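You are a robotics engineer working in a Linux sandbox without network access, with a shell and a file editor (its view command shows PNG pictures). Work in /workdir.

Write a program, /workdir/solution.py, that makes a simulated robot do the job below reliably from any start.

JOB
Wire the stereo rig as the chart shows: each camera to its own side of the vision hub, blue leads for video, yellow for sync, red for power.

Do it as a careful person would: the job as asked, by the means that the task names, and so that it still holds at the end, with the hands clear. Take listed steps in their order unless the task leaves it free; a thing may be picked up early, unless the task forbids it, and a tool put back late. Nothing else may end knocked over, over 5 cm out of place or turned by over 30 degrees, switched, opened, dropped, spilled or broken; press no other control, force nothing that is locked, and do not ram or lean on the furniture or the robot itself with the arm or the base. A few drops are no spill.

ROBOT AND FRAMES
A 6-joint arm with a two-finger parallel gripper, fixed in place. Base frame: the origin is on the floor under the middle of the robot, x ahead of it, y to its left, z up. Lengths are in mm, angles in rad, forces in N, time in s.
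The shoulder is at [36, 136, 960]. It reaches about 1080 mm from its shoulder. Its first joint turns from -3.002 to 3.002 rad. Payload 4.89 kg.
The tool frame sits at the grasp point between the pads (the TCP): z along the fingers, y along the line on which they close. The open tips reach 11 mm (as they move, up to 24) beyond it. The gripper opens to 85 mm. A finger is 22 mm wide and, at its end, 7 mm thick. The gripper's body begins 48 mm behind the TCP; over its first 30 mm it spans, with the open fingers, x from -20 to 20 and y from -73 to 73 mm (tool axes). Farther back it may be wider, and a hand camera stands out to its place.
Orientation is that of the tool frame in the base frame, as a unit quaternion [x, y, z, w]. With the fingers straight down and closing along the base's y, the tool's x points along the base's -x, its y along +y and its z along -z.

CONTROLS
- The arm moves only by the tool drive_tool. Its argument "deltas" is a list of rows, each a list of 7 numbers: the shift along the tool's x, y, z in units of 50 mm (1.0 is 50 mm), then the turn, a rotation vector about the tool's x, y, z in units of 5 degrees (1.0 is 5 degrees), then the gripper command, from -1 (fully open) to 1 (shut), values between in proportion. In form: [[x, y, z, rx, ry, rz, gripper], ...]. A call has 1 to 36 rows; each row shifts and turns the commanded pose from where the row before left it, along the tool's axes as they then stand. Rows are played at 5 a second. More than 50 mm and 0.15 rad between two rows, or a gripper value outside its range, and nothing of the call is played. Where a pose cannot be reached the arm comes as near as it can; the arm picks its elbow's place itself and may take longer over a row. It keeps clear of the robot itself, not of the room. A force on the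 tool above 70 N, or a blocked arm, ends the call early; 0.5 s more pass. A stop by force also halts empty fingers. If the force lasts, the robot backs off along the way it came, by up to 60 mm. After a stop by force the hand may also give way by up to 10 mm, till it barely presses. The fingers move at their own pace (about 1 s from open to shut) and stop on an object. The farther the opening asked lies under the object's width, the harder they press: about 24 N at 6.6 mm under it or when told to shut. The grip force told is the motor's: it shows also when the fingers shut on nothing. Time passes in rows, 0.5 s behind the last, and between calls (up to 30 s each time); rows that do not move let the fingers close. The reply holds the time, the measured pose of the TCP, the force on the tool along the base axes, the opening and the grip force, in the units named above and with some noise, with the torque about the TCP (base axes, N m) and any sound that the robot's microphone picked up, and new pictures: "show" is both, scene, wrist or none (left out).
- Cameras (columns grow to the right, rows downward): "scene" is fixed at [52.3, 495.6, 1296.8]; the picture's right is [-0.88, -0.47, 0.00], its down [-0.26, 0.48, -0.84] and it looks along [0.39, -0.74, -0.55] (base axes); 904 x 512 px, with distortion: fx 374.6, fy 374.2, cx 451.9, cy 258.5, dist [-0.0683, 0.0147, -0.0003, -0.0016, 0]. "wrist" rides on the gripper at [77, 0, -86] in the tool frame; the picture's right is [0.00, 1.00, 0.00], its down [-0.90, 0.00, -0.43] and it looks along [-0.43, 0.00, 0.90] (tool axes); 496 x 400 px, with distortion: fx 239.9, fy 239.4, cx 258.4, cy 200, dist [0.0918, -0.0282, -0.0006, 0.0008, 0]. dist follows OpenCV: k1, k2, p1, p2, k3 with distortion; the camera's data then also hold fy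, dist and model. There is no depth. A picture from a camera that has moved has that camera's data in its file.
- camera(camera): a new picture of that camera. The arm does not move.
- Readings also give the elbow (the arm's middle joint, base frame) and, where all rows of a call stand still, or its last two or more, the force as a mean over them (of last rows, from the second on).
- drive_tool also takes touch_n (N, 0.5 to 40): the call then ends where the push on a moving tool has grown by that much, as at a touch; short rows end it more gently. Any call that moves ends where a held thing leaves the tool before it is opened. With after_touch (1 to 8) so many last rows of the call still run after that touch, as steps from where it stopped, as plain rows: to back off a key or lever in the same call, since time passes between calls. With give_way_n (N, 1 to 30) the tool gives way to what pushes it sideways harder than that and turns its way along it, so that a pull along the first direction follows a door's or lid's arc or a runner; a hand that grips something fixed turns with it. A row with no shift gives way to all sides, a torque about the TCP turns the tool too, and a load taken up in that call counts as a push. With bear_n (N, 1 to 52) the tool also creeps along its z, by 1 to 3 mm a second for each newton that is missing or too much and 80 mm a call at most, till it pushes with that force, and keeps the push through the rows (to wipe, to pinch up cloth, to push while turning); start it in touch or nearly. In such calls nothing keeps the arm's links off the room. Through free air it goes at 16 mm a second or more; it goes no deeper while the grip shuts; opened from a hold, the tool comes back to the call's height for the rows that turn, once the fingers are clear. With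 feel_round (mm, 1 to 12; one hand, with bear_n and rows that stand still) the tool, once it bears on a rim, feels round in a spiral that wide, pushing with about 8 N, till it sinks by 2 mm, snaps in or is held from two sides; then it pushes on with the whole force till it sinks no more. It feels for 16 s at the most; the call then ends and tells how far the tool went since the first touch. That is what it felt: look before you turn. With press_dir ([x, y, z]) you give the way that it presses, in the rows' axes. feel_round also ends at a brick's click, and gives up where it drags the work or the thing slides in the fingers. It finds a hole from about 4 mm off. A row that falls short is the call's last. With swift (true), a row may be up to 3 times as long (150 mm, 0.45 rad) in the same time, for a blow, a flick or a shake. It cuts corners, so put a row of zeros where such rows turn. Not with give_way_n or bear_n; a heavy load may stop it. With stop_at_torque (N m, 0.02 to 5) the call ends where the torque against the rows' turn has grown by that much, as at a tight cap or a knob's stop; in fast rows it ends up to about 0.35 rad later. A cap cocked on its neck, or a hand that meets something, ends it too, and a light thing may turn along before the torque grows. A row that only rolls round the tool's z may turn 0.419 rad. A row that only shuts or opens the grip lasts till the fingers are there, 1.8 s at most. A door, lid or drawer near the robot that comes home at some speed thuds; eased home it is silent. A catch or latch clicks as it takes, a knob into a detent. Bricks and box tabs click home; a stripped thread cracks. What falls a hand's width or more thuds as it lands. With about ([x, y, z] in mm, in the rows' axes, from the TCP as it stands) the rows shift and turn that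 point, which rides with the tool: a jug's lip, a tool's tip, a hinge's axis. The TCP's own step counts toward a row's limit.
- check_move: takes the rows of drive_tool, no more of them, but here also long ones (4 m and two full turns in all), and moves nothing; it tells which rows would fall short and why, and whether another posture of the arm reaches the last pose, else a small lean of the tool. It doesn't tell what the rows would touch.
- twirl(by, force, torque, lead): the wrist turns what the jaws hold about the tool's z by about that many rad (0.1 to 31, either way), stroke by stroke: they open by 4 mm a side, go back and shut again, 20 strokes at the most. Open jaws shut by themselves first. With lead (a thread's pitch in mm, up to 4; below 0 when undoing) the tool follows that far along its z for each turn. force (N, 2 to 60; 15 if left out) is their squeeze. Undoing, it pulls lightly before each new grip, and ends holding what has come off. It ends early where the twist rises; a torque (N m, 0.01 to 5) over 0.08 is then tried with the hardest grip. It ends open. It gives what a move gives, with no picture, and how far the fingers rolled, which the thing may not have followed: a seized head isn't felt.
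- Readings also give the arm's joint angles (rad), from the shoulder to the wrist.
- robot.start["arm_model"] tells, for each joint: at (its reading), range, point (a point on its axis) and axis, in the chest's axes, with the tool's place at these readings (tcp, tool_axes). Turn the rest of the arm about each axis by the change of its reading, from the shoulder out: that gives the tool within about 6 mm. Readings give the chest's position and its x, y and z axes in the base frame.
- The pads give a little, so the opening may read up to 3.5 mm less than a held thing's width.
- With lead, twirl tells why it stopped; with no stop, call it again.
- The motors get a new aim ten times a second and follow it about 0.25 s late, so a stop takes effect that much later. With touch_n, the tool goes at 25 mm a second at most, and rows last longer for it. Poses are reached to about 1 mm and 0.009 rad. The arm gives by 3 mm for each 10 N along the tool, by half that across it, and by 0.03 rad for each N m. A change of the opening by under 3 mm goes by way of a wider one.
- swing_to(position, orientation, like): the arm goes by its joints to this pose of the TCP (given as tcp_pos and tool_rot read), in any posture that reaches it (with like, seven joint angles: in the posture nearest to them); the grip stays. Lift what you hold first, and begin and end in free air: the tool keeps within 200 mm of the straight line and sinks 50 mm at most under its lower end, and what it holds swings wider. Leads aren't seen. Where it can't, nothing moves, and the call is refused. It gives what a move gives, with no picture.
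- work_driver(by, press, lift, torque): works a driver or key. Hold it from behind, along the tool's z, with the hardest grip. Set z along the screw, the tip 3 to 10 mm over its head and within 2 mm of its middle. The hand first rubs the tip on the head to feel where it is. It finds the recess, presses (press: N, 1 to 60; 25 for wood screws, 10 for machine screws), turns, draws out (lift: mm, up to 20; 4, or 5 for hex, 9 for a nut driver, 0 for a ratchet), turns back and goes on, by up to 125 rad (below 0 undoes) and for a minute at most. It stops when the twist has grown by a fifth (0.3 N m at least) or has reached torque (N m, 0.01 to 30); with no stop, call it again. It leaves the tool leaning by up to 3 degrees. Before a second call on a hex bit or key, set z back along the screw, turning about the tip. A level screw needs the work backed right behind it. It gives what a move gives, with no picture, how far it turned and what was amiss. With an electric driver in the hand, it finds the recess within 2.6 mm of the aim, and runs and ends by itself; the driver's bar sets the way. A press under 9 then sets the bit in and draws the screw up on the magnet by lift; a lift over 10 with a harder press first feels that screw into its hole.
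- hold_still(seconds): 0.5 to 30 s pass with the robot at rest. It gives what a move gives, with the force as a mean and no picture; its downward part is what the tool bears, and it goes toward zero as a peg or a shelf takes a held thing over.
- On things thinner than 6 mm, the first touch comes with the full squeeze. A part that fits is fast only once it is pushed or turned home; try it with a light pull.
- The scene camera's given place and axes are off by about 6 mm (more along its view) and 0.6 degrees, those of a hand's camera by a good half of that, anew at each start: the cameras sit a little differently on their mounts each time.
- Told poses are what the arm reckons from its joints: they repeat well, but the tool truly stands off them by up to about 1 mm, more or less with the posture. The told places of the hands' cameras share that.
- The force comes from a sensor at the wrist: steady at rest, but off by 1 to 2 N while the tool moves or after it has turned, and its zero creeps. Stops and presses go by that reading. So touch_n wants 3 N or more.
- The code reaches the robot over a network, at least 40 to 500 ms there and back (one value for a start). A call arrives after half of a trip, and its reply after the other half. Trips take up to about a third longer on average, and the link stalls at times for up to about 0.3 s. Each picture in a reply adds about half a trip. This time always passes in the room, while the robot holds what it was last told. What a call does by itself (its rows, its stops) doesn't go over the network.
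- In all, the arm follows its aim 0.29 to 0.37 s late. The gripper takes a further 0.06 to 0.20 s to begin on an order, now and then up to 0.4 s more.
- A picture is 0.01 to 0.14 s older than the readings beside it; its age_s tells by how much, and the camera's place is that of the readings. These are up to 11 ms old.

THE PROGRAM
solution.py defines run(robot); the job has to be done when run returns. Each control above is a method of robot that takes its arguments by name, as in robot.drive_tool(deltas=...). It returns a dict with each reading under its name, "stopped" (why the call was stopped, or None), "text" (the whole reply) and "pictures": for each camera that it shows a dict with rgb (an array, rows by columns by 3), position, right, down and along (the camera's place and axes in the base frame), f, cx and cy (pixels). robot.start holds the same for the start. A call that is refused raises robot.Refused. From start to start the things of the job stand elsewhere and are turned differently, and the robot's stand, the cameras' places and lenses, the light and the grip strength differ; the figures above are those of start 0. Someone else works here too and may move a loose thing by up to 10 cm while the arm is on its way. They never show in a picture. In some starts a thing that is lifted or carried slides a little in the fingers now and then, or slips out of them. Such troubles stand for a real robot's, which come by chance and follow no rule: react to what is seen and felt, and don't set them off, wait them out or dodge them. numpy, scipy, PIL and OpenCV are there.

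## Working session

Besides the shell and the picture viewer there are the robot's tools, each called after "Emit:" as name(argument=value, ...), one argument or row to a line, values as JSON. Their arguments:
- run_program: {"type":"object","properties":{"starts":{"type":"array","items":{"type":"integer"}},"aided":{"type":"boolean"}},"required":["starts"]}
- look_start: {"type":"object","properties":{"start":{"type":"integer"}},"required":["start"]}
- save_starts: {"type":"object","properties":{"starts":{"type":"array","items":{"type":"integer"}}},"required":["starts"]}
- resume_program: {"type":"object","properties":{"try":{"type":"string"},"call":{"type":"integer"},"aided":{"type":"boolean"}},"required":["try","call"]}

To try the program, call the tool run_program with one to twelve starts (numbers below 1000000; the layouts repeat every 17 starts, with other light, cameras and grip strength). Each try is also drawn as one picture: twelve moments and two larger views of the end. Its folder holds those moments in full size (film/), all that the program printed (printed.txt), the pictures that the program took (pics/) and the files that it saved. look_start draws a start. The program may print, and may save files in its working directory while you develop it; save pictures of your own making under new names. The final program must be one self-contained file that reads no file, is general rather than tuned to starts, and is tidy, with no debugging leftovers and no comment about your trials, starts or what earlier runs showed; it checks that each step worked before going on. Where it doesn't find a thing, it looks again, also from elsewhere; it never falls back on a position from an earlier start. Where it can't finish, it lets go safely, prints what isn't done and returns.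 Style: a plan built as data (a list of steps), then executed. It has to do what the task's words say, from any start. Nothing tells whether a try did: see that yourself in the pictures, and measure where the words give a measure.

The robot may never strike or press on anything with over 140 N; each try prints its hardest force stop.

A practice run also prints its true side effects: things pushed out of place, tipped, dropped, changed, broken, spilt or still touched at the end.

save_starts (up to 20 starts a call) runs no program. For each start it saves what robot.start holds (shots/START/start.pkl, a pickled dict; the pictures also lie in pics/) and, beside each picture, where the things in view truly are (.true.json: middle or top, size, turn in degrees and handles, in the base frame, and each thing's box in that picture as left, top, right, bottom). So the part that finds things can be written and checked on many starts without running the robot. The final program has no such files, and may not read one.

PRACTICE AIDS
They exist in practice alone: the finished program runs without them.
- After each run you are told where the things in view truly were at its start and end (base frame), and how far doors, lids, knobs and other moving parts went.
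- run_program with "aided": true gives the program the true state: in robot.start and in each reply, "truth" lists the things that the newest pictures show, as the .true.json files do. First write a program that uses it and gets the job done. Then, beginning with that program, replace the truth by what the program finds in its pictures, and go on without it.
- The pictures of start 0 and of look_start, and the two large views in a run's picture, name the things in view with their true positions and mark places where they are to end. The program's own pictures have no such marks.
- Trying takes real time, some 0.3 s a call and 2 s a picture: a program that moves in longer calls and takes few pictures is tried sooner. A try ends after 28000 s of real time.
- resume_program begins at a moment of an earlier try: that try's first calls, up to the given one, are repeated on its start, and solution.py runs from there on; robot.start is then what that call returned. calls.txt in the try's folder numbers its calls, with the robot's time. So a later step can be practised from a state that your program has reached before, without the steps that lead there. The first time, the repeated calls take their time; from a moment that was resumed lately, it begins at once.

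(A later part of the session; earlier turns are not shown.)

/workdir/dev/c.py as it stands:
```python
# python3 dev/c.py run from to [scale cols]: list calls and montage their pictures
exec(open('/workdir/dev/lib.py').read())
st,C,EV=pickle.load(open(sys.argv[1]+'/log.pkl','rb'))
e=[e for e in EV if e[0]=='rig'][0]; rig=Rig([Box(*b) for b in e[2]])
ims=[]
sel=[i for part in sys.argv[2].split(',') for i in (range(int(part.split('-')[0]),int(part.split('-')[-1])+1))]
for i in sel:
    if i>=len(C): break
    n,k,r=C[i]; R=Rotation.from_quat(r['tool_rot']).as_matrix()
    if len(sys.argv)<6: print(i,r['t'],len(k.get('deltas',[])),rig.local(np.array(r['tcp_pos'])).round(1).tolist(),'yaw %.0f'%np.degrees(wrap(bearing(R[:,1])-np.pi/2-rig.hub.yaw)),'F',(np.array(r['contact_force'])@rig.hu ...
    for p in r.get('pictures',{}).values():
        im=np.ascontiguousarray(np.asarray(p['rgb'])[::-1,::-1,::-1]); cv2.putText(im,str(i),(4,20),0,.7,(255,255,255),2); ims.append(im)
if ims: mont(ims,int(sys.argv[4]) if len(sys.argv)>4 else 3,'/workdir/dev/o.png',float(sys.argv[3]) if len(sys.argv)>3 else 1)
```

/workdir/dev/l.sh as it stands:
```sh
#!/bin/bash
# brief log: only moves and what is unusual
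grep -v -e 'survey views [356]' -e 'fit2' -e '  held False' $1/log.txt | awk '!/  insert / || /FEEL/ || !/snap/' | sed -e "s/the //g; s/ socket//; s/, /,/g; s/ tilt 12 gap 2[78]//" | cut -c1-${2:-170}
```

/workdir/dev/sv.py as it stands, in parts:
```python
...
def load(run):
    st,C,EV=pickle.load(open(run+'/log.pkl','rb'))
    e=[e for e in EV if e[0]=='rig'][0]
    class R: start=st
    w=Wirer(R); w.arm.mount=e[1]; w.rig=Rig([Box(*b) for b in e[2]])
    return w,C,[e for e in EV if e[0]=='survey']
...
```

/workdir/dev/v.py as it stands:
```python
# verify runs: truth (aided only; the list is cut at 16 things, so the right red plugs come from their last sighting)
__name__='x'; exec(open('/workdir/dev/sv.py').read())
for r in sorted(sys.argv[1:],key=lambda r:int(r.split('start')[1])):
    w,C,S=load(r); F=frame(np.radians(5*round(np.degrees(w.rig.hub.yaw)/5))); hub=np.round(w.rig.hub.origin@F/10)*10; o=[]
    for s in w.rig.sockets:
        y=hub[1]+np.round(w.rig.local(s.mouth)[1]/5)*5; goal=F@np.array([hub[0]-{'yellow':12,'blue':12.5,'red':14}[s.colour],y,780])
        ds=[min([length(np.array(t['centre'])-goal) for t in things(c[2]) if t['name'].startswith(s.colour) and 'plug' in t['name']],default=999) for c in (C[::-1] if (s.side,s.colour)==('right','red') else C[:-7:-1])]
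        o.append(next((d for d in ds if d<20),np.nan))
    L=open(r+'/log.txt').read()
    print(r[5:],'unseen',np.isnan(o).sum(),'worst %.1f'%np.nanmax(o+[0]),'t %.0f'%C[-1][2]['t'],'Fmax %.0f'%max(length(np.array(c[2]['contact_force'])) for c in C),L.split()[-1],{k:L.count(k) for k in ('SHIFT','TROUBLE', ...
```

Emit:
run_program(
  starts=[17,19,21,22,25,26,27,28,29],
  aided=true,
)

```text
start 17: the program ran to its end; ended at 591 s after 242 calls; force stops 0; side effects: none; picture: runs/018_start17/film.png
truly, at the start (base frame, mm): yellow sync lead middle [563.0, 327.0, 743.0]; yellow sync plug middle [559.0, 156.0, 747.0], turned 179.0 degrees; yellow sync plug middle [567.0, 497.0, 747.0], turned -1.0 degrees; red power lead middle [634.0, 286.0, 743.0]; red power plug middle [629.0, 118.0, 747.0], turned 179.0 degrees; red power plug middle [637.0, 455.0, 747.0], turned -1.0 degrees; blue video lead middle [698.0, 366.0, 743.0]; blue video plug middle [749.0, 204.0, 747.0], turned -163.0 degrees; blue video plug middle [647.0, 528.0, 747.0], turned 17.0 degrees; blue video lead middle [638.0, -196.0, 743.0]; blue video plug middle [608.0, -28.0, 747.0], turned 10.0 degrees; blue video plug middle [668.0, -363.0, 747.0], turned -170.0 degrees; yellow sync lead middle [755.0, -163.0, 743.0]; yellow sync plug middle [752.0, 8.0, 747.0], turned 1.0 degrees; yellow sync plug middle [758.0, -333.0, 747.0], turned -179.0 degrees; red power lead middle [735.0, -45.0, 743.0]
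truly, at the end (base frame, mm): yellow sync lead middle [681.0, 248.0, 772.0]; yellow sync plug middle [768.0, 155.0, 780.0], turned -90.0 degrees; yellow sync plug middle [768.0, 335.0, 780.0], turned -90.0 degrees; red power lead middle [701.0, 244.0, 771.0]; red power plug middle [766.0, 120.0, 780.0], turned -90.0 degrees; red power plug middle [766.0, 370.0, 780.0], turned -90.0 degrees; blue video lead middle [673.0, 248.0, 760.0]; blue video plug middle [767.0, 190.0, 780.0], turned -90.0 degrees; blue video plug middle [768.0, 300.0, 780.0], turned -90.0 degrees; blue video lead middle [674.0, -36.0, 764.0]; blue video plug middle [767.0, 10.0, 780.0], turned -90.0 degrees; yellow sync lead middle [684.0, -41.0, 764.0]; yellow sync plug middle [768.0, 45.0, 780.0], turned -90.0 degrees; red power lead middle [705.0, -47.0, 767.0]; red power plug middle [766.0, 80.0, 780.0], turned -90.0 degrees; red power plug middle [766.0, -170.0, 780.0], turned -90.0 degrees
All six leads are plugged in.

start 19: the program ran to its end; ended at 541 s after 208 calls; force stops 0; side effects: none; picture: runs/018_start19/film.png
truly, at the start (base frame, mm): yellow sync lead middle [528.0, 173.0, 743.0]; yellow sync plug middle [529.0, 3.0, 747.0], turned -180.0 degrees; yellow sync plug middle [527.0, 343.0, 747.0], turned 0.0 degrees; red power lead middle [639.0, 50.0, 743.0]; red power plug middle [697.0, -107.0, 747.0], turned -160.0 degrees; red power plug middle [579.0, 208.0, 747.0], turned 20.0 degrees; blue video lead middle [707.0, 157.0, 743.0]; blue video plug middle [703.0, -13.0, 747.0], turned 179.0 degrees; blue video plug middle [710.0, 327.0, 747.0], turned -1.0 degrees; blue video lead middle [600.0, -194.0, 743.0]; blue video plug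 middle [643.0, -29.0, 747.0], turned -15.0 degrees; blue video plug middle [557.0, -358.0, 747.0], turned 165.0 degrees; yellow sync lead middle [661.0, -361.0, 745.0]; yellow sync plug middle [691.0, -193.0, 747.0], turned -10.0 degrees; yellow sync plug middle [628.0, -528.0, 747.0], turned 169.0 degrees; red power lead middle [673.0, -295.0, 743.0]
truly, at the end (base frame, mm): yellow sync lead middle [632.0, 98.0, 768.0]; yellow sync plug middle [718.0, 5.0, 780.0], turned -90.0 degrees; yellow sync plug middle [718.0, 185.0, 780.0], turned -90.0 degrees; red power lead middle [652.0, 95.0, 767.0]; red power plug middle [716.0, -30.0, 780.0], turned -90.0 degrees; red power plug middle [716.0, 220.0, 780.0], turned -90.0 degrees; blue video lead middle [623.0, 98.0, 762.0]; blue video plug middle [717.0, 40.0, 780.0], turned -90.0 degrees; blue video plug middle [717.0, 150.0, 780.0], turned -90.0 degrees; blue video lead middle [624.0, -186.0, 765.0]; blue video plug middle [718.0, -140.0, 780.0], turned -90.0 degrees; blue video plug middle [718.0, -250.0, 780.0], turned -90.0 degrees; yellow sync lead middle [634.0, -191.0, 763.0]; yellow sync plug middle [718.0, -105.0, 780.0], turned -90.0 degrees; yellow sync plug middle [718.0, -285.0, 780.0], turned -90.0 degrees; red power lead middle [654.0, -195.0, 767.0]
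All six leads are plugged in.

start 21: the program ran to its end; ended at 664 s after 233 calls; force stops 0; side effects: none; picture: runs/018_start21/film.png
truly, at the start (base frame, mm): yellow sync lead middle [636.0, 294.0, 744.0]; yellow sync plug middle [637.0, 125.0, 748.0], turned 177.0 degrees; yellow sync plug middle [639.0, 462.0, 747.0], turned -2.0 degrees; red power lead middle [650.0, 217.0, 744.0]; red power plug middle [640.0, 50.0, 747.0], turned 178.0 degrees; red power plug middle [664.0, 383.0, 747.0], turned -3.0 degrees; blue video lead middle [760.0, 209.0, 743.0]; blue video plug middle [746.0, 41.0, 747.0], turned 172.0 degrees; blue video plug middle [794.0, 377.0, 747.0], turned -8.0 degrees; blue video lead middle [712.0, -235.0, 743.0]; blue video plug middle [726.0, -66.0, 747.0], turned -5.0 degrees; blue video plug middle [697.0, -405.0, 747.0], turned 175.0 degrees; yellow sync lead middle [638.0, -217.0, 743.0]; yellow sync plug middle [633.0, -47.0, 747.0], turned 1.0 degrees; yellow sync plug middle [641.0, -388.0, 747.0], turned -179.0 degrees; red power lead middle [762.0, -301.0, 743.0]
truly, at the end (base frame, mm): yellow sync lead middle [687.0, 154.0, 763.0]; yellow sync plug middle [768.0, 55.0, 780.0], turned -90.0 degrees; yellow sync plug middle [768.0, 235.0, 780.0], turned -90.0 degrees; red power lead middle [701.0, 143.0, 766.0]; red power plug middle [765.0, 21.0, 779.0], turned -90.0 degrees; red power plug middle [766.0, 270.0, 780.0], turned -89.0 degrees; blue video lead middle [672.0, 151.0, 762.0]; blue video plug middle [767.0, 90.0, 780.0], turned -90.0 degrees; blue video plug middle [767.0, 200.0, 780.0], turned -90.0 degrees; blue video lead middle [675.0, -138.0, 761.0]; blue video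 plug middle [768.0, -90.0, 780.0], turned -90.0 degrees; blue video plug middle [768.0, -200.0, 780.0], turned -90.0 degrees; yellow sync lead middle [682.0, -140.0, 769.0]; yellow sync plug middle [768.0, -55.0, 780.0], turned -90.0 degrees; yellow sync plug middle [768.0, -235.0, 780.0], turned -90.0 degrees; red power lead middle [696.0, -148.0, 768.0]
All six leads are plugged in.

start 22: the program ran to its end; ended at 594 s after 242 calls; force stops 0; side effects: none; picture: runs/018_start22/film.png
truly, at the start (base frame, mm): yellow sync lead middle [210.0, 798.0, 743.0]; yellow sync plug middle [350.0, 700.0, 747.0], turned -125.0 degrees; yellow sync plug middle [70.0, 895.0, 747.0], turned 55.0 degrees; red power lead middle [218.0, 640.0, 743.0]; red power plug middle [356.0, 544.0, 747.0], turned -125.0 degrees; red power plug middle [80.0, 736.0, 747.0], turned 55.0 degrees; blue video lead middle [259.0, 764.0, 744.0]; blue video plug middle [345.0, 618.0, 747.0], turned -149.0 degrees; blue video plug middle [171.0, 910.0, 747.0], turned 31.0 degrees; blue video lead middle [555.0, 312.0, 743.0]; blue video plug middle [423.0, 418.0, 747.0], turned 51.0 degrees; blue video plug middle [688.0, 205.0, 747.0], turned -129.0 degrees; yellow sync lead middle [452.0, 426.0, 743.0]; yellow sync plug middle [305.0, 513.0, 747.0], turned 57.0 degrees; yellow sync plug middle [590.0, 326.0, 747.0], turned -123.0 degrees; red power lead middle [635.0, 456.0, 743.0]
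truly, at the end (base frame, mm): yellow sync lead middle [303.0, 668.0, 762.0]; yellow sync plug middle [433.0, 653.0, 780.0], turned -46.0 degrees; yellow sync plug middle [306.0, 780.0, 780.0], turned -45.0 degrees; red power lead middle [323.0, 668.0, 771.0]; red power plug middle [457.0, 626.0, 780.0], turned -45.0 degrees; red power plug middle [280.0, 803.0, 780.0], turned -45.0 degrees; blue video lead middle [308.0, 652.0, 773.0]; blue video plug middle [408.0, 677.0, 779.0], turned 135.0 degrees; blue video plug middle [330.0, 755.0, 780.0], turned 135.0 degrees; blue video lead middle [502.0, 451.0, 766.0]; blue video plug middle [535.0, 550.0, 780.0], turned -45.0 degrees; blue video plug middle [613.0, 472.0, 780.0], turned -45.0 degrees; yellow sync lead middle [512.0, 454.0, 766.0]; yellow sync plug middle [511.0, 575.0, 780.0], turned -45.0 degrees; yellow sync plug middle [638.0, 448.0, 780.0], turned -45.0 degrees; red power lead middle [531.0, 463.0, 767.0]
Setback (connect the left camera's blue lead): the arm did not arrive (None).
Setback (connect the left camera's blue lead): the arm did not arrive (None).
All six leads are plugged in.

start 25: the program ran to its end; ended at 493 s after 205 calls; force stops 0; side effects: none; picture: runs/018_start25/film.png
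truly, at the start (base frame, mm): yellow sync lead middle [521.0, 120.0, 743.0]; yellow sync plug middle [517.0, -51.0, 747.0], turned 179.0 degrees; yellow sync plug middle [526.0, 290.0, 747.0], turned -1.0 degrees; red power lead middle [580.0, 219.0, 743.0]; red power plug middle [597.0, 52.0, 747.0], turned -174.0 degrees; red power plug middle [563.0, 387.0, 747.0], turned 6.0 degrees; blue video lead middle [640.0, 199.0, 743.0]; blue video plug middle [654.0, 30.0, 747.0], turned -175.0 degrees; blue video plug middle [624.0, 368.0, 747.0], turned 5.0 degrees; blue video lead middle [577.0, -301.0, 743.0]; blue video plug middle [527.0, -138.0, 747.0], turned 17.0 degrees; blue video plug middle [627.0, -463.0, 747.0], turned -163.0 degrees; yellow sync lead middle [652.0, -215.0, 743.0]; yellow sync plug middle [609.0, -50.0, 747.0], turned 15.0 degrees; yellow sync plug middle [696.0, -380.0, 747.0], turned -165.0 degrees; red power lead middle [716.0, -239.0, 747.0]
truly, at the end (base frame, mm): yellow sync lead middle [632.0, 98.0, 766.0]; yellow sync plug middle [718.0, 5.0, 780.0], turned -90.0 degrees; yellow sync plug middle [718.0, 185.0, 780.0], turned -90.0 degrees; red power lead middle [650.0, 94.0, 773.0]; red power plug middle [716.0, -30.0, 780.0], turned -90.0 degrees; red power plug middle [716.0, 220.0, 780.0], turned -90.0 degrees; blue video lead middle [624.0, 107.0, 762.0]; blue video plug middle [717.0, 40.0, 780.0], turned -90.0 degrees; blue video plug middle [717.0, 150.0, 780.0], turned -90.0 degrees; blue video lead middle [624.0, -186.0, 766.0]; blue video plug middle [717.0, -140.0, 780.0], turned -90.0 degrees; blue video plug middle [717.0, -250.0, 780.0], turned -90.0 degrees; yellow sync lead middle [633.0, -191.0, 766.0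]; yellow sync plug middle [718.0, -105.0, 780.0], turned -90.0 degrees; yellow sync plug middle [718.0, -285.0, 780.0], turned -90.0 degrees; red power lead middle [658.0, -200.0, 766.0]
All six leads are plugged in.

start 26: the program ran to its end; ended at 853 s after 326 calls; force stops 0; side effects: none; picture: runs/018_start26/film.png
truly, at the start (base frame, mm): yellow sync lead middle [676.0, 389.0, 743.0]; yellow sync plug middle [656.0, 220.0, 747.0], turned 173.0 degrees; yellow sync plug middle [695.0, 559.0, 747.0], turned -7.0 degrees; red power lead middle [758.0, 385.0, 743.0]; red power plug middle [699.0, 227.0, 747.0], turned 160.0 degrees; red power plug middle [815.0, 543.0, 747.0], turned -20.0 degrees; blue video lead middle [843.0, 361.0, 744.0]; blue video plug middle [811.0, 193.0, 747.0], turned 164.0 degrees; blue video plug middle [908.0, 519.0, 747.0], turned -16.0 degrees; blue video lead middle [635.0, -21.0, 743.0]; blue video plug middle [617.0, 148.0, 747.0], turned 6.0 degrees; blue video plug middle [653.0, -190.0, 747.0], turned -174.0 degrees; yellow sync lead middle [801.0, -74.0, 743.0]; yellow sync plug middle [784.0, 95.0, 747.0], turned 6.0 degrees; yellow sync plug middle [818.0, -244.0, 747.0], turned -174.0 degrees; red power lead middle [777.0, -170.0, 743.0]
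truly, at the end (base frame, mm): yellow sync lead middle [731.0, 248.0, 769.0]; yellow sync plug middle [818.0, 155.0, 780.0], turned -90.0 degrees; yellow sync plug middle [818.0, 335.0, 780.0], turned -90.0 degrees; red power lead middle [752.0, 244.0, 768.0]; red power plug middle [815.0, 120.0, 780.0], turned -91.0 degrees; red power plug middle [816.0, 370.0, 780.0], turned -90.0 degrees; blue video lead middle [721.0, 244.0, 762.0]; blue video plug middle [817.0, 190.0, 780.0], turned -90.0 degrees; blue video plug middle [817.0, 300.0, 780.0], turned -90.0 degrees; blue video lead middle [724.0, -36.0, 764.0]; blue video plug middle [817.0, 10.0, 781.0], turned -90.0 degrees; blue video plug middle [818.0, -100.0, 780.0], turned -90.0 degrees; yellow sync lead middle [737.0, -41.0, 764.0]; yellow sync plug middle [818.0, 45.0, 780.0], turned -90.0 degrees; yellow sync plug middle [818.0, -135.0, 780.0], turned -90.0 degrees; red power lead middle [755.0, -43.0, 763.0]
Setback (connect the right camera's yellow lead): a finger came down on something.
Setback (connect the right camera's yellow lead): a finger came down on something.
Setback (connect the left camera's red lead): a finger came down on something.
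Setback (connect the left camera's red lead): a finger came down on something.
All six leads are plugged in.

start 27: the program ran to its end; ended at 576 s after 216 calls; force stops 0; side effects: none; picture: runs/018_start27/film.png
truly, at the start (base frame, mm): yellow sync lead middle [644.0, 211.0, 743.0]; yellow sync plug middle [645.0, 41.0, 747.0], turned -180.0 degrees; yellow sync plug middle [644.0, 382.0, 747.0], turned 0.0 degrees; red power lead middle [703.0, 266.0, 743.0]; red power plug middle [690.0, 99.0, 747.0], turned 176.0 degrees; red power plug middle [714.0, 434.0, 747.0], turned -4.0 degrees; blue video lead middle [812.0, 259.0, 743.0]; blue video plug middle [817.0, 89.0, 747.0], turned -178.0 degrees; blue video plug middle [805.0, 429.0, 747.0], turned 2.0 degrees; blue video lead middle [686.0, -130.0, 743.0]; blue video plug middle [738.0, 32.0, 747.0], turned -18.0 degrees; blue video plug middle [633.0, -292.0, 747.0], turned 162.0 degrees; yellow sync lead middle [771.0, -124.0, 743.0]; yellow sync plug middle [782.0, 47.0, 747.0], turned 4.0 degrees; yellow sync plug middle [804.0, -294.0, 747.0], turned -176.0 degrees; red power lead middle [821.0, -290.0, 745.0]
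truly, at the end (base frame, mm): yellow sync lead middle [732.0, 148.0, 768.0]; yellow sync plug middle [818.0, 55.0, 780.0], turned -90.0 degrees; yellow sync plug middle [818.0, 235.0, 780.0], turned -90.0 degrees; red power lead middle [752.0, 145.0, 767.0]; red power plug middle [816.0, 20.0, 780.0], turned -90.0 degrees; red power plug middle [816.0, 270.0, 780.0], turned -90.0 degrees; blue video lead middle [723.0, 148.0, 762.0]; blue video plug middle [817.0, 90.0, 780.0], turned -90.0 degrees; blue video plug middle [817.0, 201.0, 780.0], turned -90.0 degrees; blue video lead middle [724.0, -136.0, 765.0]; blue video plug middle [818.0, -90.0, 780.0], turned -90.0 degrees; blue video plug middle [818.0, -200.0, 780.0], turned -90.0 degrees; yellow sync lead middle [731.0, -150.0, 760.0]; yellow sync plug middle [818.0, -55.0, 780.0], turned -90.0 degrees; yellow sync plug middle [818.0, -235.0, 780.0], turned -90.0 degrees; red power lead middle [749.0, -144.0, 772.0]
All six leads are plugged in.

start 28: the program ran to its end; ended at 512 s after 208 calls; force stops 0; side effects: none; picture: runs/018_start28/film.png
truly, at the start (base frame, mm): yellow sync lead middle [463.0, 260.0, 743.0]; yellow sync plug middle [466.0, 89.0, 747.0], turned -179.0 degrees; yellow sync plug middle [460.0, 430.0, 747.0], turned 1.0 degrees; red power lead middle [591.0, 340.0, 743.0]; red power plug middle [639.0, 179.0, 747.0], turned -164.0 degrees; red power plug middle [543.0, 501.0, 747.0], turned 17.0 degrees; blue video lead middle [624.0, 227.0, 744.0]; blue video plug middle [644.0, 58.0, 747.0], turned -176.0 degrees; blue video plug middle [622.0, 397.0, 747.0], turned 4.0 degrees; blue video lead middle [501.0, -181.0, 743.0]; blue video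 plug middle [496.0, -12.0, 747.0], turned 2.0 degrees; blue video plug middle [506.0, -351.0, 747.0], turned -178.0 degrees; yellow sync lead middle [524.0, -30.0, 743.0]; yellow sync plug middle [503.0, 140.0, 747.0], turned 6.0 degrees; yellow sync plug middle [537.0, -199.0, 747.0], turned -174.0 degrees; red power lead middle [642.0, -164.0, 743.0]
truly, at the end (base frame, mm): yellow sync lead middle [582.0, 248.0, 768.0]; yellow sync plug middle [668.0, 155.0, 780.0], turned -90.0 degrees; yellow sync plug middle [668.0, 335.0, 780.0], turned -90.0 degrees; red power lead middle [604.0, 244.0, 766.0]; red power plug middle [666.0, 120.0, 780.0], turned -90.0 degrees; red power plug middle [666.0, 370.0, 780.0], turned -90.0 degrees; blue video lead middle [576.0, 237.0, 762.0]; blue video plug middle [667.0, 190.0, 780.0], turned -90.0 degrees; blue video plug middle [667.0, 300.0, 780.0], turned -90.0 degrees; blue video lead middle [574.0, -35.0, 766.0]; blue video plug middle [667.0, 10.0, 780.0], turned -90.0 degrees; yellow sync lead middle [583.0, -41.0, 766.0]; yellow sync plug middle [668.0, 45.0, 780.0], turned -90.0 degrees; yellow sync plug middle [668.0, -135.0, 780.0], turned -90.0 degrees; red power lead middle [604.0, -45.0, 768.0]; red power plug middle [666.0, 80.0, 779.0], turned -90.0 degrees
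All six leads are plugged in.

start 29: the program ran to its end; ended at 448 s after 178 calls; force stops 0; side effects: none; picture: runs/018_start29/film.png
truly, at the start (base frame, mm): yellow sync lead middle [540.0, 201.0, 743.0]; yellow sync plug middle [522.0, 32.0, 747.0], turned 174.0 degrees; yellow sync plug middle [558.0, 371.0, 747.0], turned -6.0 degrees; red power lead middle [703.0, 309.0, 743.0]; red power plug middle [701.0, 141.0, 747.0], turned 179.0 degrees; red power plug middle [705.0, 477.0, 747.0], turned -1.0 degrees; blue video lead middle [662.0, 274.0, 743.0]; blue video plug middle [665.0, 104.0, 747.0], turned -179.0 degrees; blue video plug middle [658.0, 444.0, 747.0], turned 1.0 degrees; blue video lead middle [534.0, -258.0, 743.0]; blue video plug middle [539.0, -88.0, 747.0], turned -2.0 degrees; blue video plug middle [529.0, -428.0, 747.0], turned 178.0 degrees; yellow sync lead middle [683.0, -306.0, 743.0]; yellow sync plug middle [682.0, -135.0, 748.0], turned 1.0 degrees; yellow sync plug middle [685.0, -476.0, 747.0], turned -179.0 degrees; red power lead middle [681.0, -181.0, 743.0]
truly, at the end (base frame, mm): yellow sync lead middle [631.0, 148.0, 774.0]; yellow sync plug middle [718.0, 55.0, 780.0], turned -90.0 degrees; yellow sync plug middle [718.0, 235.0, 780.0], turned -90.0 degrees; red power lead middle [653.0, 143.0, 776.0]; red power plug middle [716.0, 20.0, 780.0], turned -90.0 degrees; red power plug middle [715.0, 270.0, 780.0], turned -88.0 degrees; blue video lead middle [657.0, 182.0, 767.0]; blue video plug middle [717.0, 91.0, 780.0], turned -90.0 degrees; blue video plug middle [717.0, 200.0, 779.0], turned -90.0 degrees; blue video lead middle [624.0, -135.0, 766.0]; blue video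 plug middle [718.0, -90.0, 780.0], turned -90.0 degrees; blue video plug middle [718.0, -200.0, 780.0], turned -90.0 degrees; yellow sync lead middle [633.0, -140.0, 766.0]; yellow sync plug middle [718.0, -55.0, 780.0], turned -90.0 degrees; yellow sync plug middle [718.0, -235.0, 780.0], turned -90.0 degrees; red power lead middle [653.0, -145.0, 768.0]
All six leads are plugged in.
```

```bash
cd /workdir; python3 dev/v.py runs/018_*; dev/l.sh runs/018_start26 150 | grep -v "seen .*\[" ;  dev/l.sh runs/018_start22 150 | grep -B2 -A1 TROUBLE; python3 dev/sv.py runs/018_start26 0-400 1 3
```

```text
018_start17 unseen 2 worst 0.5 t 591 Fmax 23 12 {'SHIFT': 4}
018_start19 unseen 2 worst 0.5 t 541 Fmax 21 12 {'SHIFT': 3}
018_start21 unseen 2 worst 1.7 t 664 Fmax 23 12 {'SHIFT': 5}
018_start22 unseen 2 worst 1.1 t 594 Fmax 23 12 {'SHIFT': 5, 'TROUBLE': 2, 'ROLL': 1}
018_start25 unseen 2 worst 0.5 t 493 Fmax 21 12 {'SHIFT': 2}
018_start26 unseen 2 worst 1.1 t 853 Fmax 20 12 {'SHIFT': 10, 'TROUBLE': 4, 'FEEL': 1}
018_start27 unseen 2 worst 1.1 t 576 Fmax 21 12 {'SHIFT': 4, 'FEEL': 1}
018_start28 unseen 2 worst 0.5 t 512 Fmax 21 12 {'SHIFT': 2}
018_start29 unseen 2 worst 1.1 t 448 Fmax 21 12 {'FEEL': 1}
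[9 23s] rig [829.9  99.7 780.1] [ 1.581e+00 -1.876e+00  2.984e+00 -5.000e-03 -8.000e-03 -2.000e-03]
[11 28s]   survey views 2 plugs 11 of 12 leads [('right','blue'),('left','blue'),('left','yellow'),('right','yellow'),('right','red'),('left','red')]
[14 36s] PLUG 1.2 r[-60,-103,8]@93 -> hub's right red tilt 12 gap 22 mate r[-43,-439,8]@-87
[28 71s]   survey views 2 plugs 10 of 11 leads [('right','blue'),('left','blue'),('left','yellow'),('right','yellow'),('left','red'),('right','red')]
[31 80s] PLUG -2.0 r[-89,-287,8]@-70 -> right camera's red mate r[-13,-20,41]@0
[45 113s]   survey views 2 plugs 9 of 10 leads [('right','blue'),('left','blue'),('left','yellow'),('right','yellow'),('left','red')]
[48 121s] PLUG 0.4 y[-12,-343,8]@-84 -> right camera's yellow mate y[-45,-8,8]@95
[62 156s]   survey views 2 plugs 8 of 9 leads [('right','blue'),('left','blue'),('left','yellow'),('right','yellow'),('left','red')]
[65 164s] SHIFT -2.4 right cable at [-71. -20.] by [-83. -34.] lean 22 y[-41,21,8]@55 y[-14,-235,41]@-0
[68 175s]   TROUBLE take a finger came down on something gap 18.7
[71 185s]   survey views 2 plugs 8 of 9 leads [('right','blue'),('left','blue'),('left','yellow'),('right','yellow'),('left','red')]
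[74 194s] SHIFT -0.2 right cable at [-71. -20.] by [-83. -34.] lean 22 y[-41,21,8]@56 y[-14,-235,41]@-0
[77 205s]   TROUBLE take a finger came down on something gap 18.7
[80 215s]   survey views 2 plugs 8 of 9 leads [('right','blue'),('left','blue'),('left','yellow'),('right','yellow'),('left','red')]
[83 223s] SHIFT 0.5 right cable at [-118.  -86.] by [ -77. -185.] lean 0 y[-41,21,8]@56 y[-14,-235,41]@-0
[93 253s]   survey views 2 plugs 8 of 9 leads [('right','blue'),('left','blue'),('left','yellow'),('right','yellow'),('left','red')]
[96 261s] SHIFT 2.6 right boot at [-173. -248.] by [  0. 120.] lean 0 y[-174,-221,8]@92 y[-14,-235,41]@-0
[106 290s]   survey views 2 plugs 8 of 9 leads [('right','blue'),('left','blue'),('left','yellow'),('right','yellow'),('left','red')]
[109 298s] PLUG -0.8 y[-175,-101,8]@86 -> hub's right yellow mate y[-14,-235,41]@-0
[122 329s]   survey views 2 plugs 7 of 8 leads [('right','blue'),('left','blue'),('left','yellow'),('left','red')]
[125 337s] PLUG 2.4 b[-213,45,8]@96 -> hub's right blue mate b[-169,-293,8]@-79
[135 368s]   insert  [-10.8,0.3,1.0]!F1 FEEL[-4.1,0.3,0.9]!F-1 [-1.7,0.3,0.6]F-11snap [-0.7,-0.1,0.8]F-15
[139 378s]   survey views 2 plugs 6 of 7 leads [('right','blue'),('left','blue'),('left','yellow'),('left','red')]
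[142 386s] PLUG -1.6 b[-167,-301,8]@-70 -> right camera's blue mate b[-13,-90,41]@0
[156 418s]   survey views 2 plugs 5 of 6 leads [('left','blue'),('left','yellow'),('left','red')]
[159 427s] SHIFT 3.4 left cable at [ 54. 348.] by [-200.    0.] lean 12 b[78,417,8]@72 b[-16,94,8]@-105
[169 458s] PLUG 1.1 b[-42,127,8]@-54 -> hub's left blue mate b[-120,418,8]@68
[184 488s] SHIFT 3.4 left boot at [-122.  152.] by [-34. -83.] lean 0 r[-26,447,8]@60 r[-131,127,8]@-111
[194 516s] SHIFT 1.3 left boot at [-150.  196.] by [25. 60.] lean 0 b[-143,222,8]@72 b[-13,90,41]@0
[204 543s] PLUG 2.4 r[-165,44,8]@-110 -> hub's left red mate r[-53,365,8]@71
[218 577s] PLUG -0.3 r[-88,292,8]@71 -> left camera's red tilt 12 gap 22 mate r[-13,20,41]@0
[221 588s]   TROUBLE take a finger came down on something gap 22.2
[224 598s] PLUG 1.0 r[-87,292,8]@71 -> left camera's red tilt 12 gap 22 mate r[-13,20,41]@0
[227 608s]   TROUBLE take a finger came down on something gap 21.4
[230 619s] SHIFT 2.1 left boot at [-96. 266.] by [ 11. -28.] lean 0 r[-87,292,8]@71 r[-13,20,41]@0
[240 645s] PLUG -1.3 r[-76,264,8]@63 -> left camera's red mate r[-13,20,41]@0
[253 676s] SHIFT 6.0 left cable at [-138.  394.] by [-59. 143.] lean 0 y[-134,457,8]@83 y[-171,124,8]@-91
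[263 705s]   survey views 2 plugs 2 of 3 leads [('left','blue'),('left','yellow')]
[266 713s] SHIFT 1.9 left cable at [-159.  214.] by [ -46. -111.] lean 0 b[-152,331,8]@86 b[-13,90,41]@0
[276 739s]   survey views 2 plugs 2 of 3 leads [('left','blue'),('left','yellow')]
[279 747s] PLUG -1.5 b[-207,222,8]@92 -> left camera's blue mate b[-13,90,41]@0
[293 778s]   survey views 2 plugs 1 of 2 leads [('left','yellow')]
[296 786s] PLUG 1.8 y[-142,264,8]@-68 -> hub's left yellow mate y[-197,597,8]@91
[310 816s] PLUG -1.7 y[-190,305,8]@100 -> left camera's yellow mate y[-13,55,41]@0
[326 853s] cpu 76 filled 12
[153 375s] PLUG 4.7 r[-144,33,8]@-80 -> hub's left red mate r[-204,365,8]@100
[168 407s] SHIFT 4.5 left cable at [-34. 314.] by [-96. 231.] lean 12 b[-14,374,8]@78 b[-100,70,8]@-71
[175 427s]   TROUBLE connect arm did not arrive (None) gap 15.7
[176 431s]   TROUBLE next_link arm did not arrive (None) gap 85.1
[178 435s] PLUG -1.7 r[-194,273,8]@103 -> left camera's red mate r[-13,20,41]@0
```

View /workdir/dev/o.png

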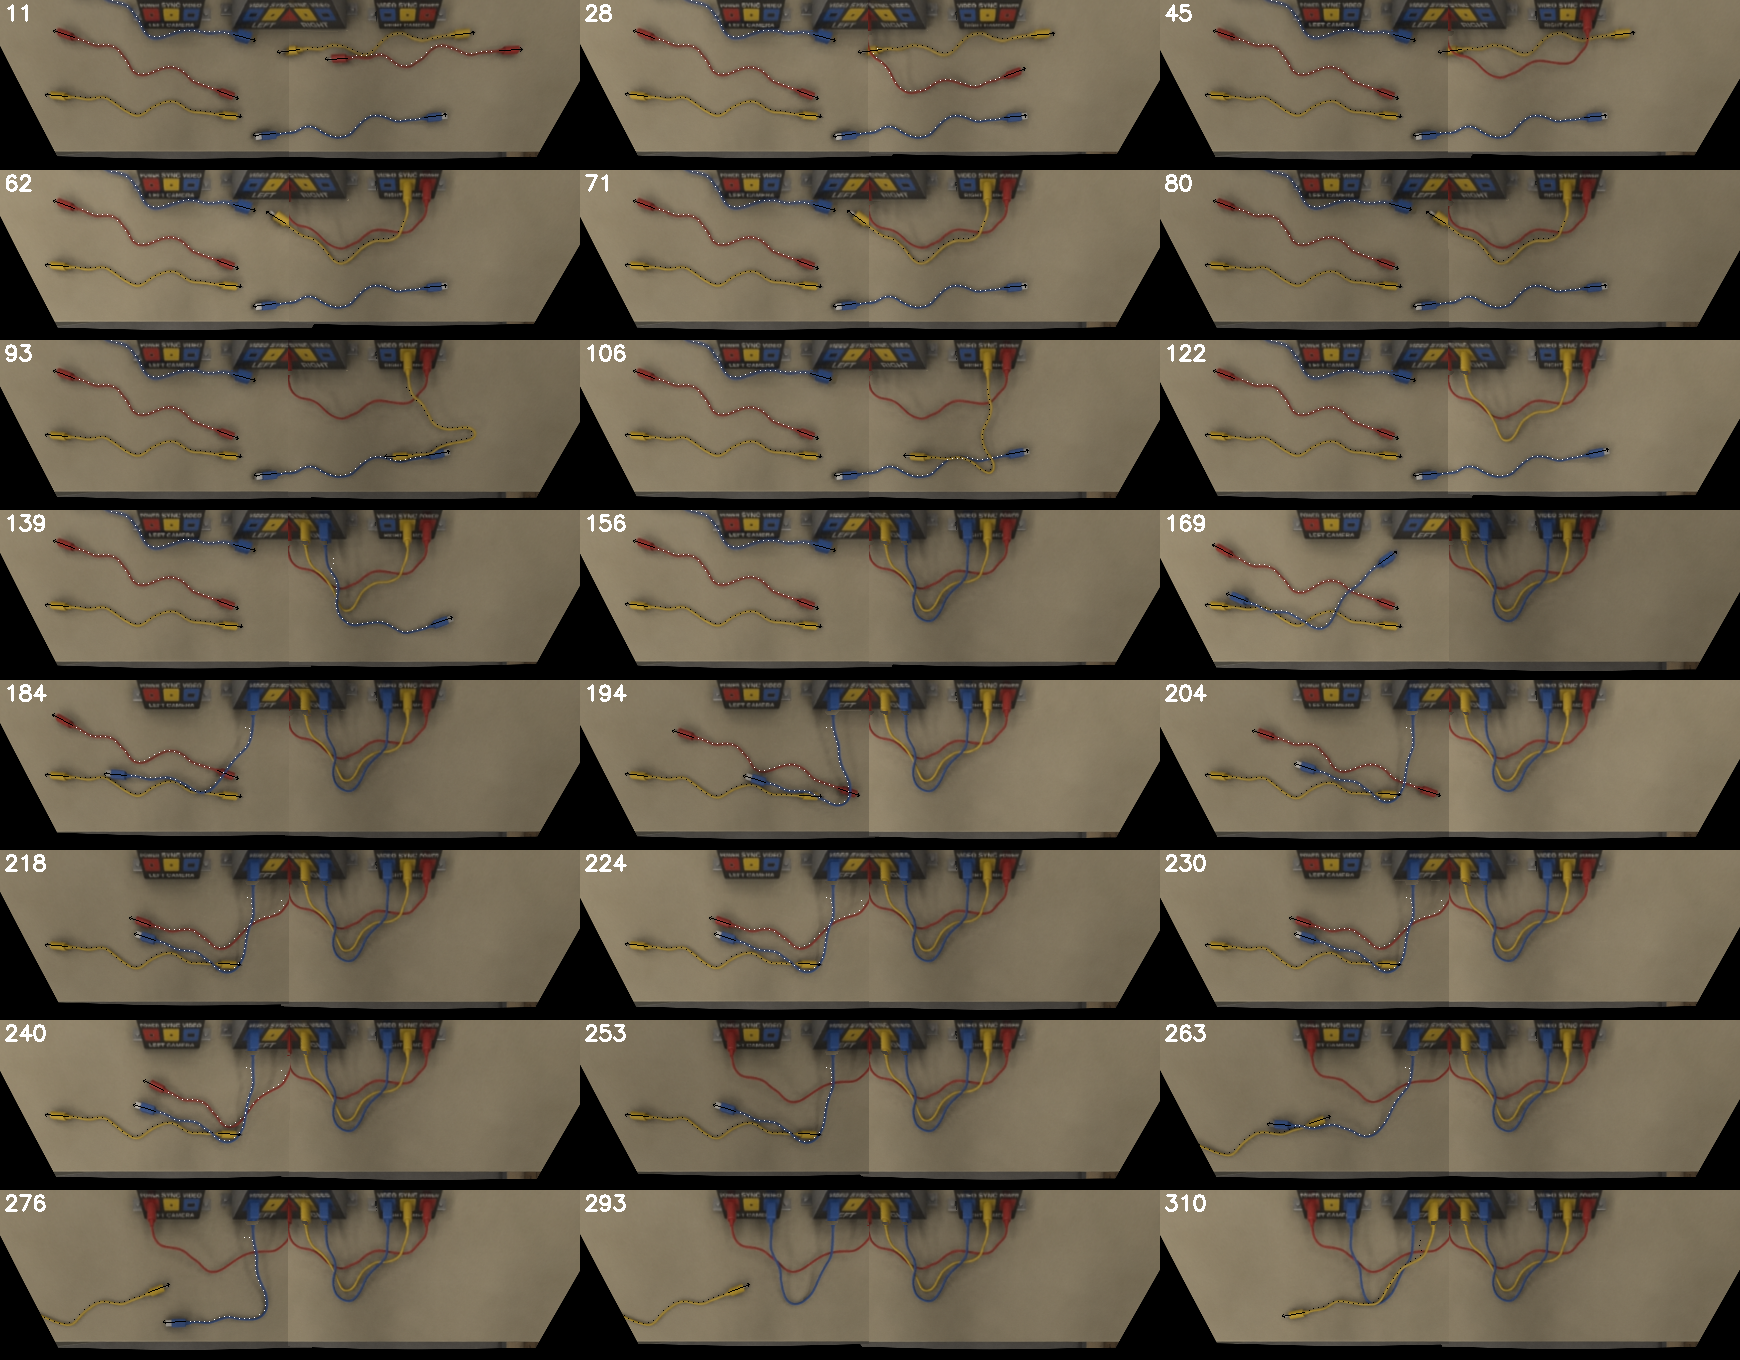

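```bash
cd /workdir; python3 dev/c.py runs/018_start22 171-177 .5 4; python3 - <<'E'
import pickle
st,C,EV=pickle.load(open('/workdir/runs/018_start22/log.pkl','rb'))
for i in (171,172,173,174,175,176): print(i,C[i][2].get('joint angles'), [k for k in C[i][2] if k not in st])
print(C[174][2]['text'][:600])
E
python3 dev/c.py runs/018_start26 65-68,218-221 .9 4
```

```text
171 421.3 1 [-34.3, 318.9, 26.9] yaw -105 F [0.2, 0.5, 0.2] gap 2.9  
172 424.7 19 [-93.0, 454.8, 46.3] yaw -105 F [0.5, -0.4, -0.1] gap 2.9  
173 426.0 1 [-92.6, 454.7, 46.5] yaw -105 F [0.0, 0.4, 0.0] gap 15.7  
174 427.1 3 [-92.9, 455.3, 55.6] yaw -105 F [-0.1, -0.1, -0.3] gap 15.7  
175 430.7 14 [-140.4, 220.3, 194.9] yaw 0 F [-0.1, -2.7, -0.3] gap 85.1  
176 432.2 3 [-139.1, 224.8, 262.3] yaw -0 F [-0.4, -2.5, -0.9] gap 85.1  
177 435.4 12 [-139.1, -225.2, 262.7] yaw -0 F [-0.5, -2.5, -0.2] gap 85.1  
171 [1.25, 1.178, 0.0, 0.663, 1.7, 1.726, 2.309] ['mean force', "joints allow a turn about the tool's z of"]
172 [1.415, 1.461, 0.0, 0.026, 1.323, 1.702, 2.473] ['out of reach, approached as far as the arm can', "joints allow a turn about the tool's z of"]
173 [1.415, 1.463, 0.0, 0.019, 1.321, 1.702, 2.473] ['mean force', "joints allow a turn about the tool's z of"]
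174 [1.415, 1.452, 0.0, 0.019, 1.314, 1.702, 2.473] ['out of reach, approached as far as the arm can', "joints allow a turn about the tool's z of"]
175 [1.152, 0.503, 0.0, 1.513, 2.142, 1.614, 0.365] ["joints allow a turn about the tool's z of"]
176 [1.159, 0.461, 0.0, 1.389, 1.957, 1.614, 0.37] ["joints allow a turn about the tool's z of"]
t: 427.1
tcp_pos: [93.7, 878.4, 796.2]
tool_rot: [0.497, 0.862, -0.05, 0.089]
contact_force: [0.0, -0.1, -0.3]
ft_torque: [0.0, 0.0, 0.0]
finger_gap: 15.7
finger_force: 0.1
joint angles: [1.415, 1.452, 0.0, 0.019, 1.314, 1.702, 2.473]
elbow: [117.9, 417.9, 1010.0]
out of reach, approached as far as the arm can: row 1 (row 1: joint 3 at its end (1 is at the shoulder); short by 16.0 mm and 0.0 rad)
joints allow a turn about the tool's z of: [0.524, -5.411]
chest position: [-0.1, 0.1, 960.0]
chest axes: [[1.0, 0.0, 0.0], [0.0, 1.0, 0.0], [0.0, 0.0, 1.0]]
65 170.5 12 [-51.5, 0.5, 143.5] yaw 53 F [-0.6, -0.4, 1.2] gap 18.3  
66 173.1 4 [-77.0, -34.8, 45.5] yaw 56 F [-0.2, -0.6, 2.1] gap 18.3  
67 175.2 6 [-73.3, -29.1, 31.1] yaw 56 F [1.8, -0.8, 3.2] gap 18.7  stopped in row 6: the force on the tool changed by as much a
68 179.7 3 [-78.6, -37.1, 121.1] yaw 56 F [-0.1, 0.3, -0.2] gap 18.3  
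218 582.8 16 [-72.9, 338.7, 135.1] yaw 71 F [-0.4, -1.3, 1.5] gap 22.2  
219 585.2 6 [-91.2, 281.1, 48.2] yaw 71 F [-0.5, -0.7, 1.6] gap 22.2  
220 587.5 7 [-89.2, 283.8, 33.8] yaw 71 F [-0.2, 0.0, 1.0] gap 22.2  stopped in row 7: the force on the tool changed by as much a
221 591.8 3 [-92.4, 278.9, 121.6] yaw 71 F [0.5, 0.2, -1.1] gap 22.2  
```

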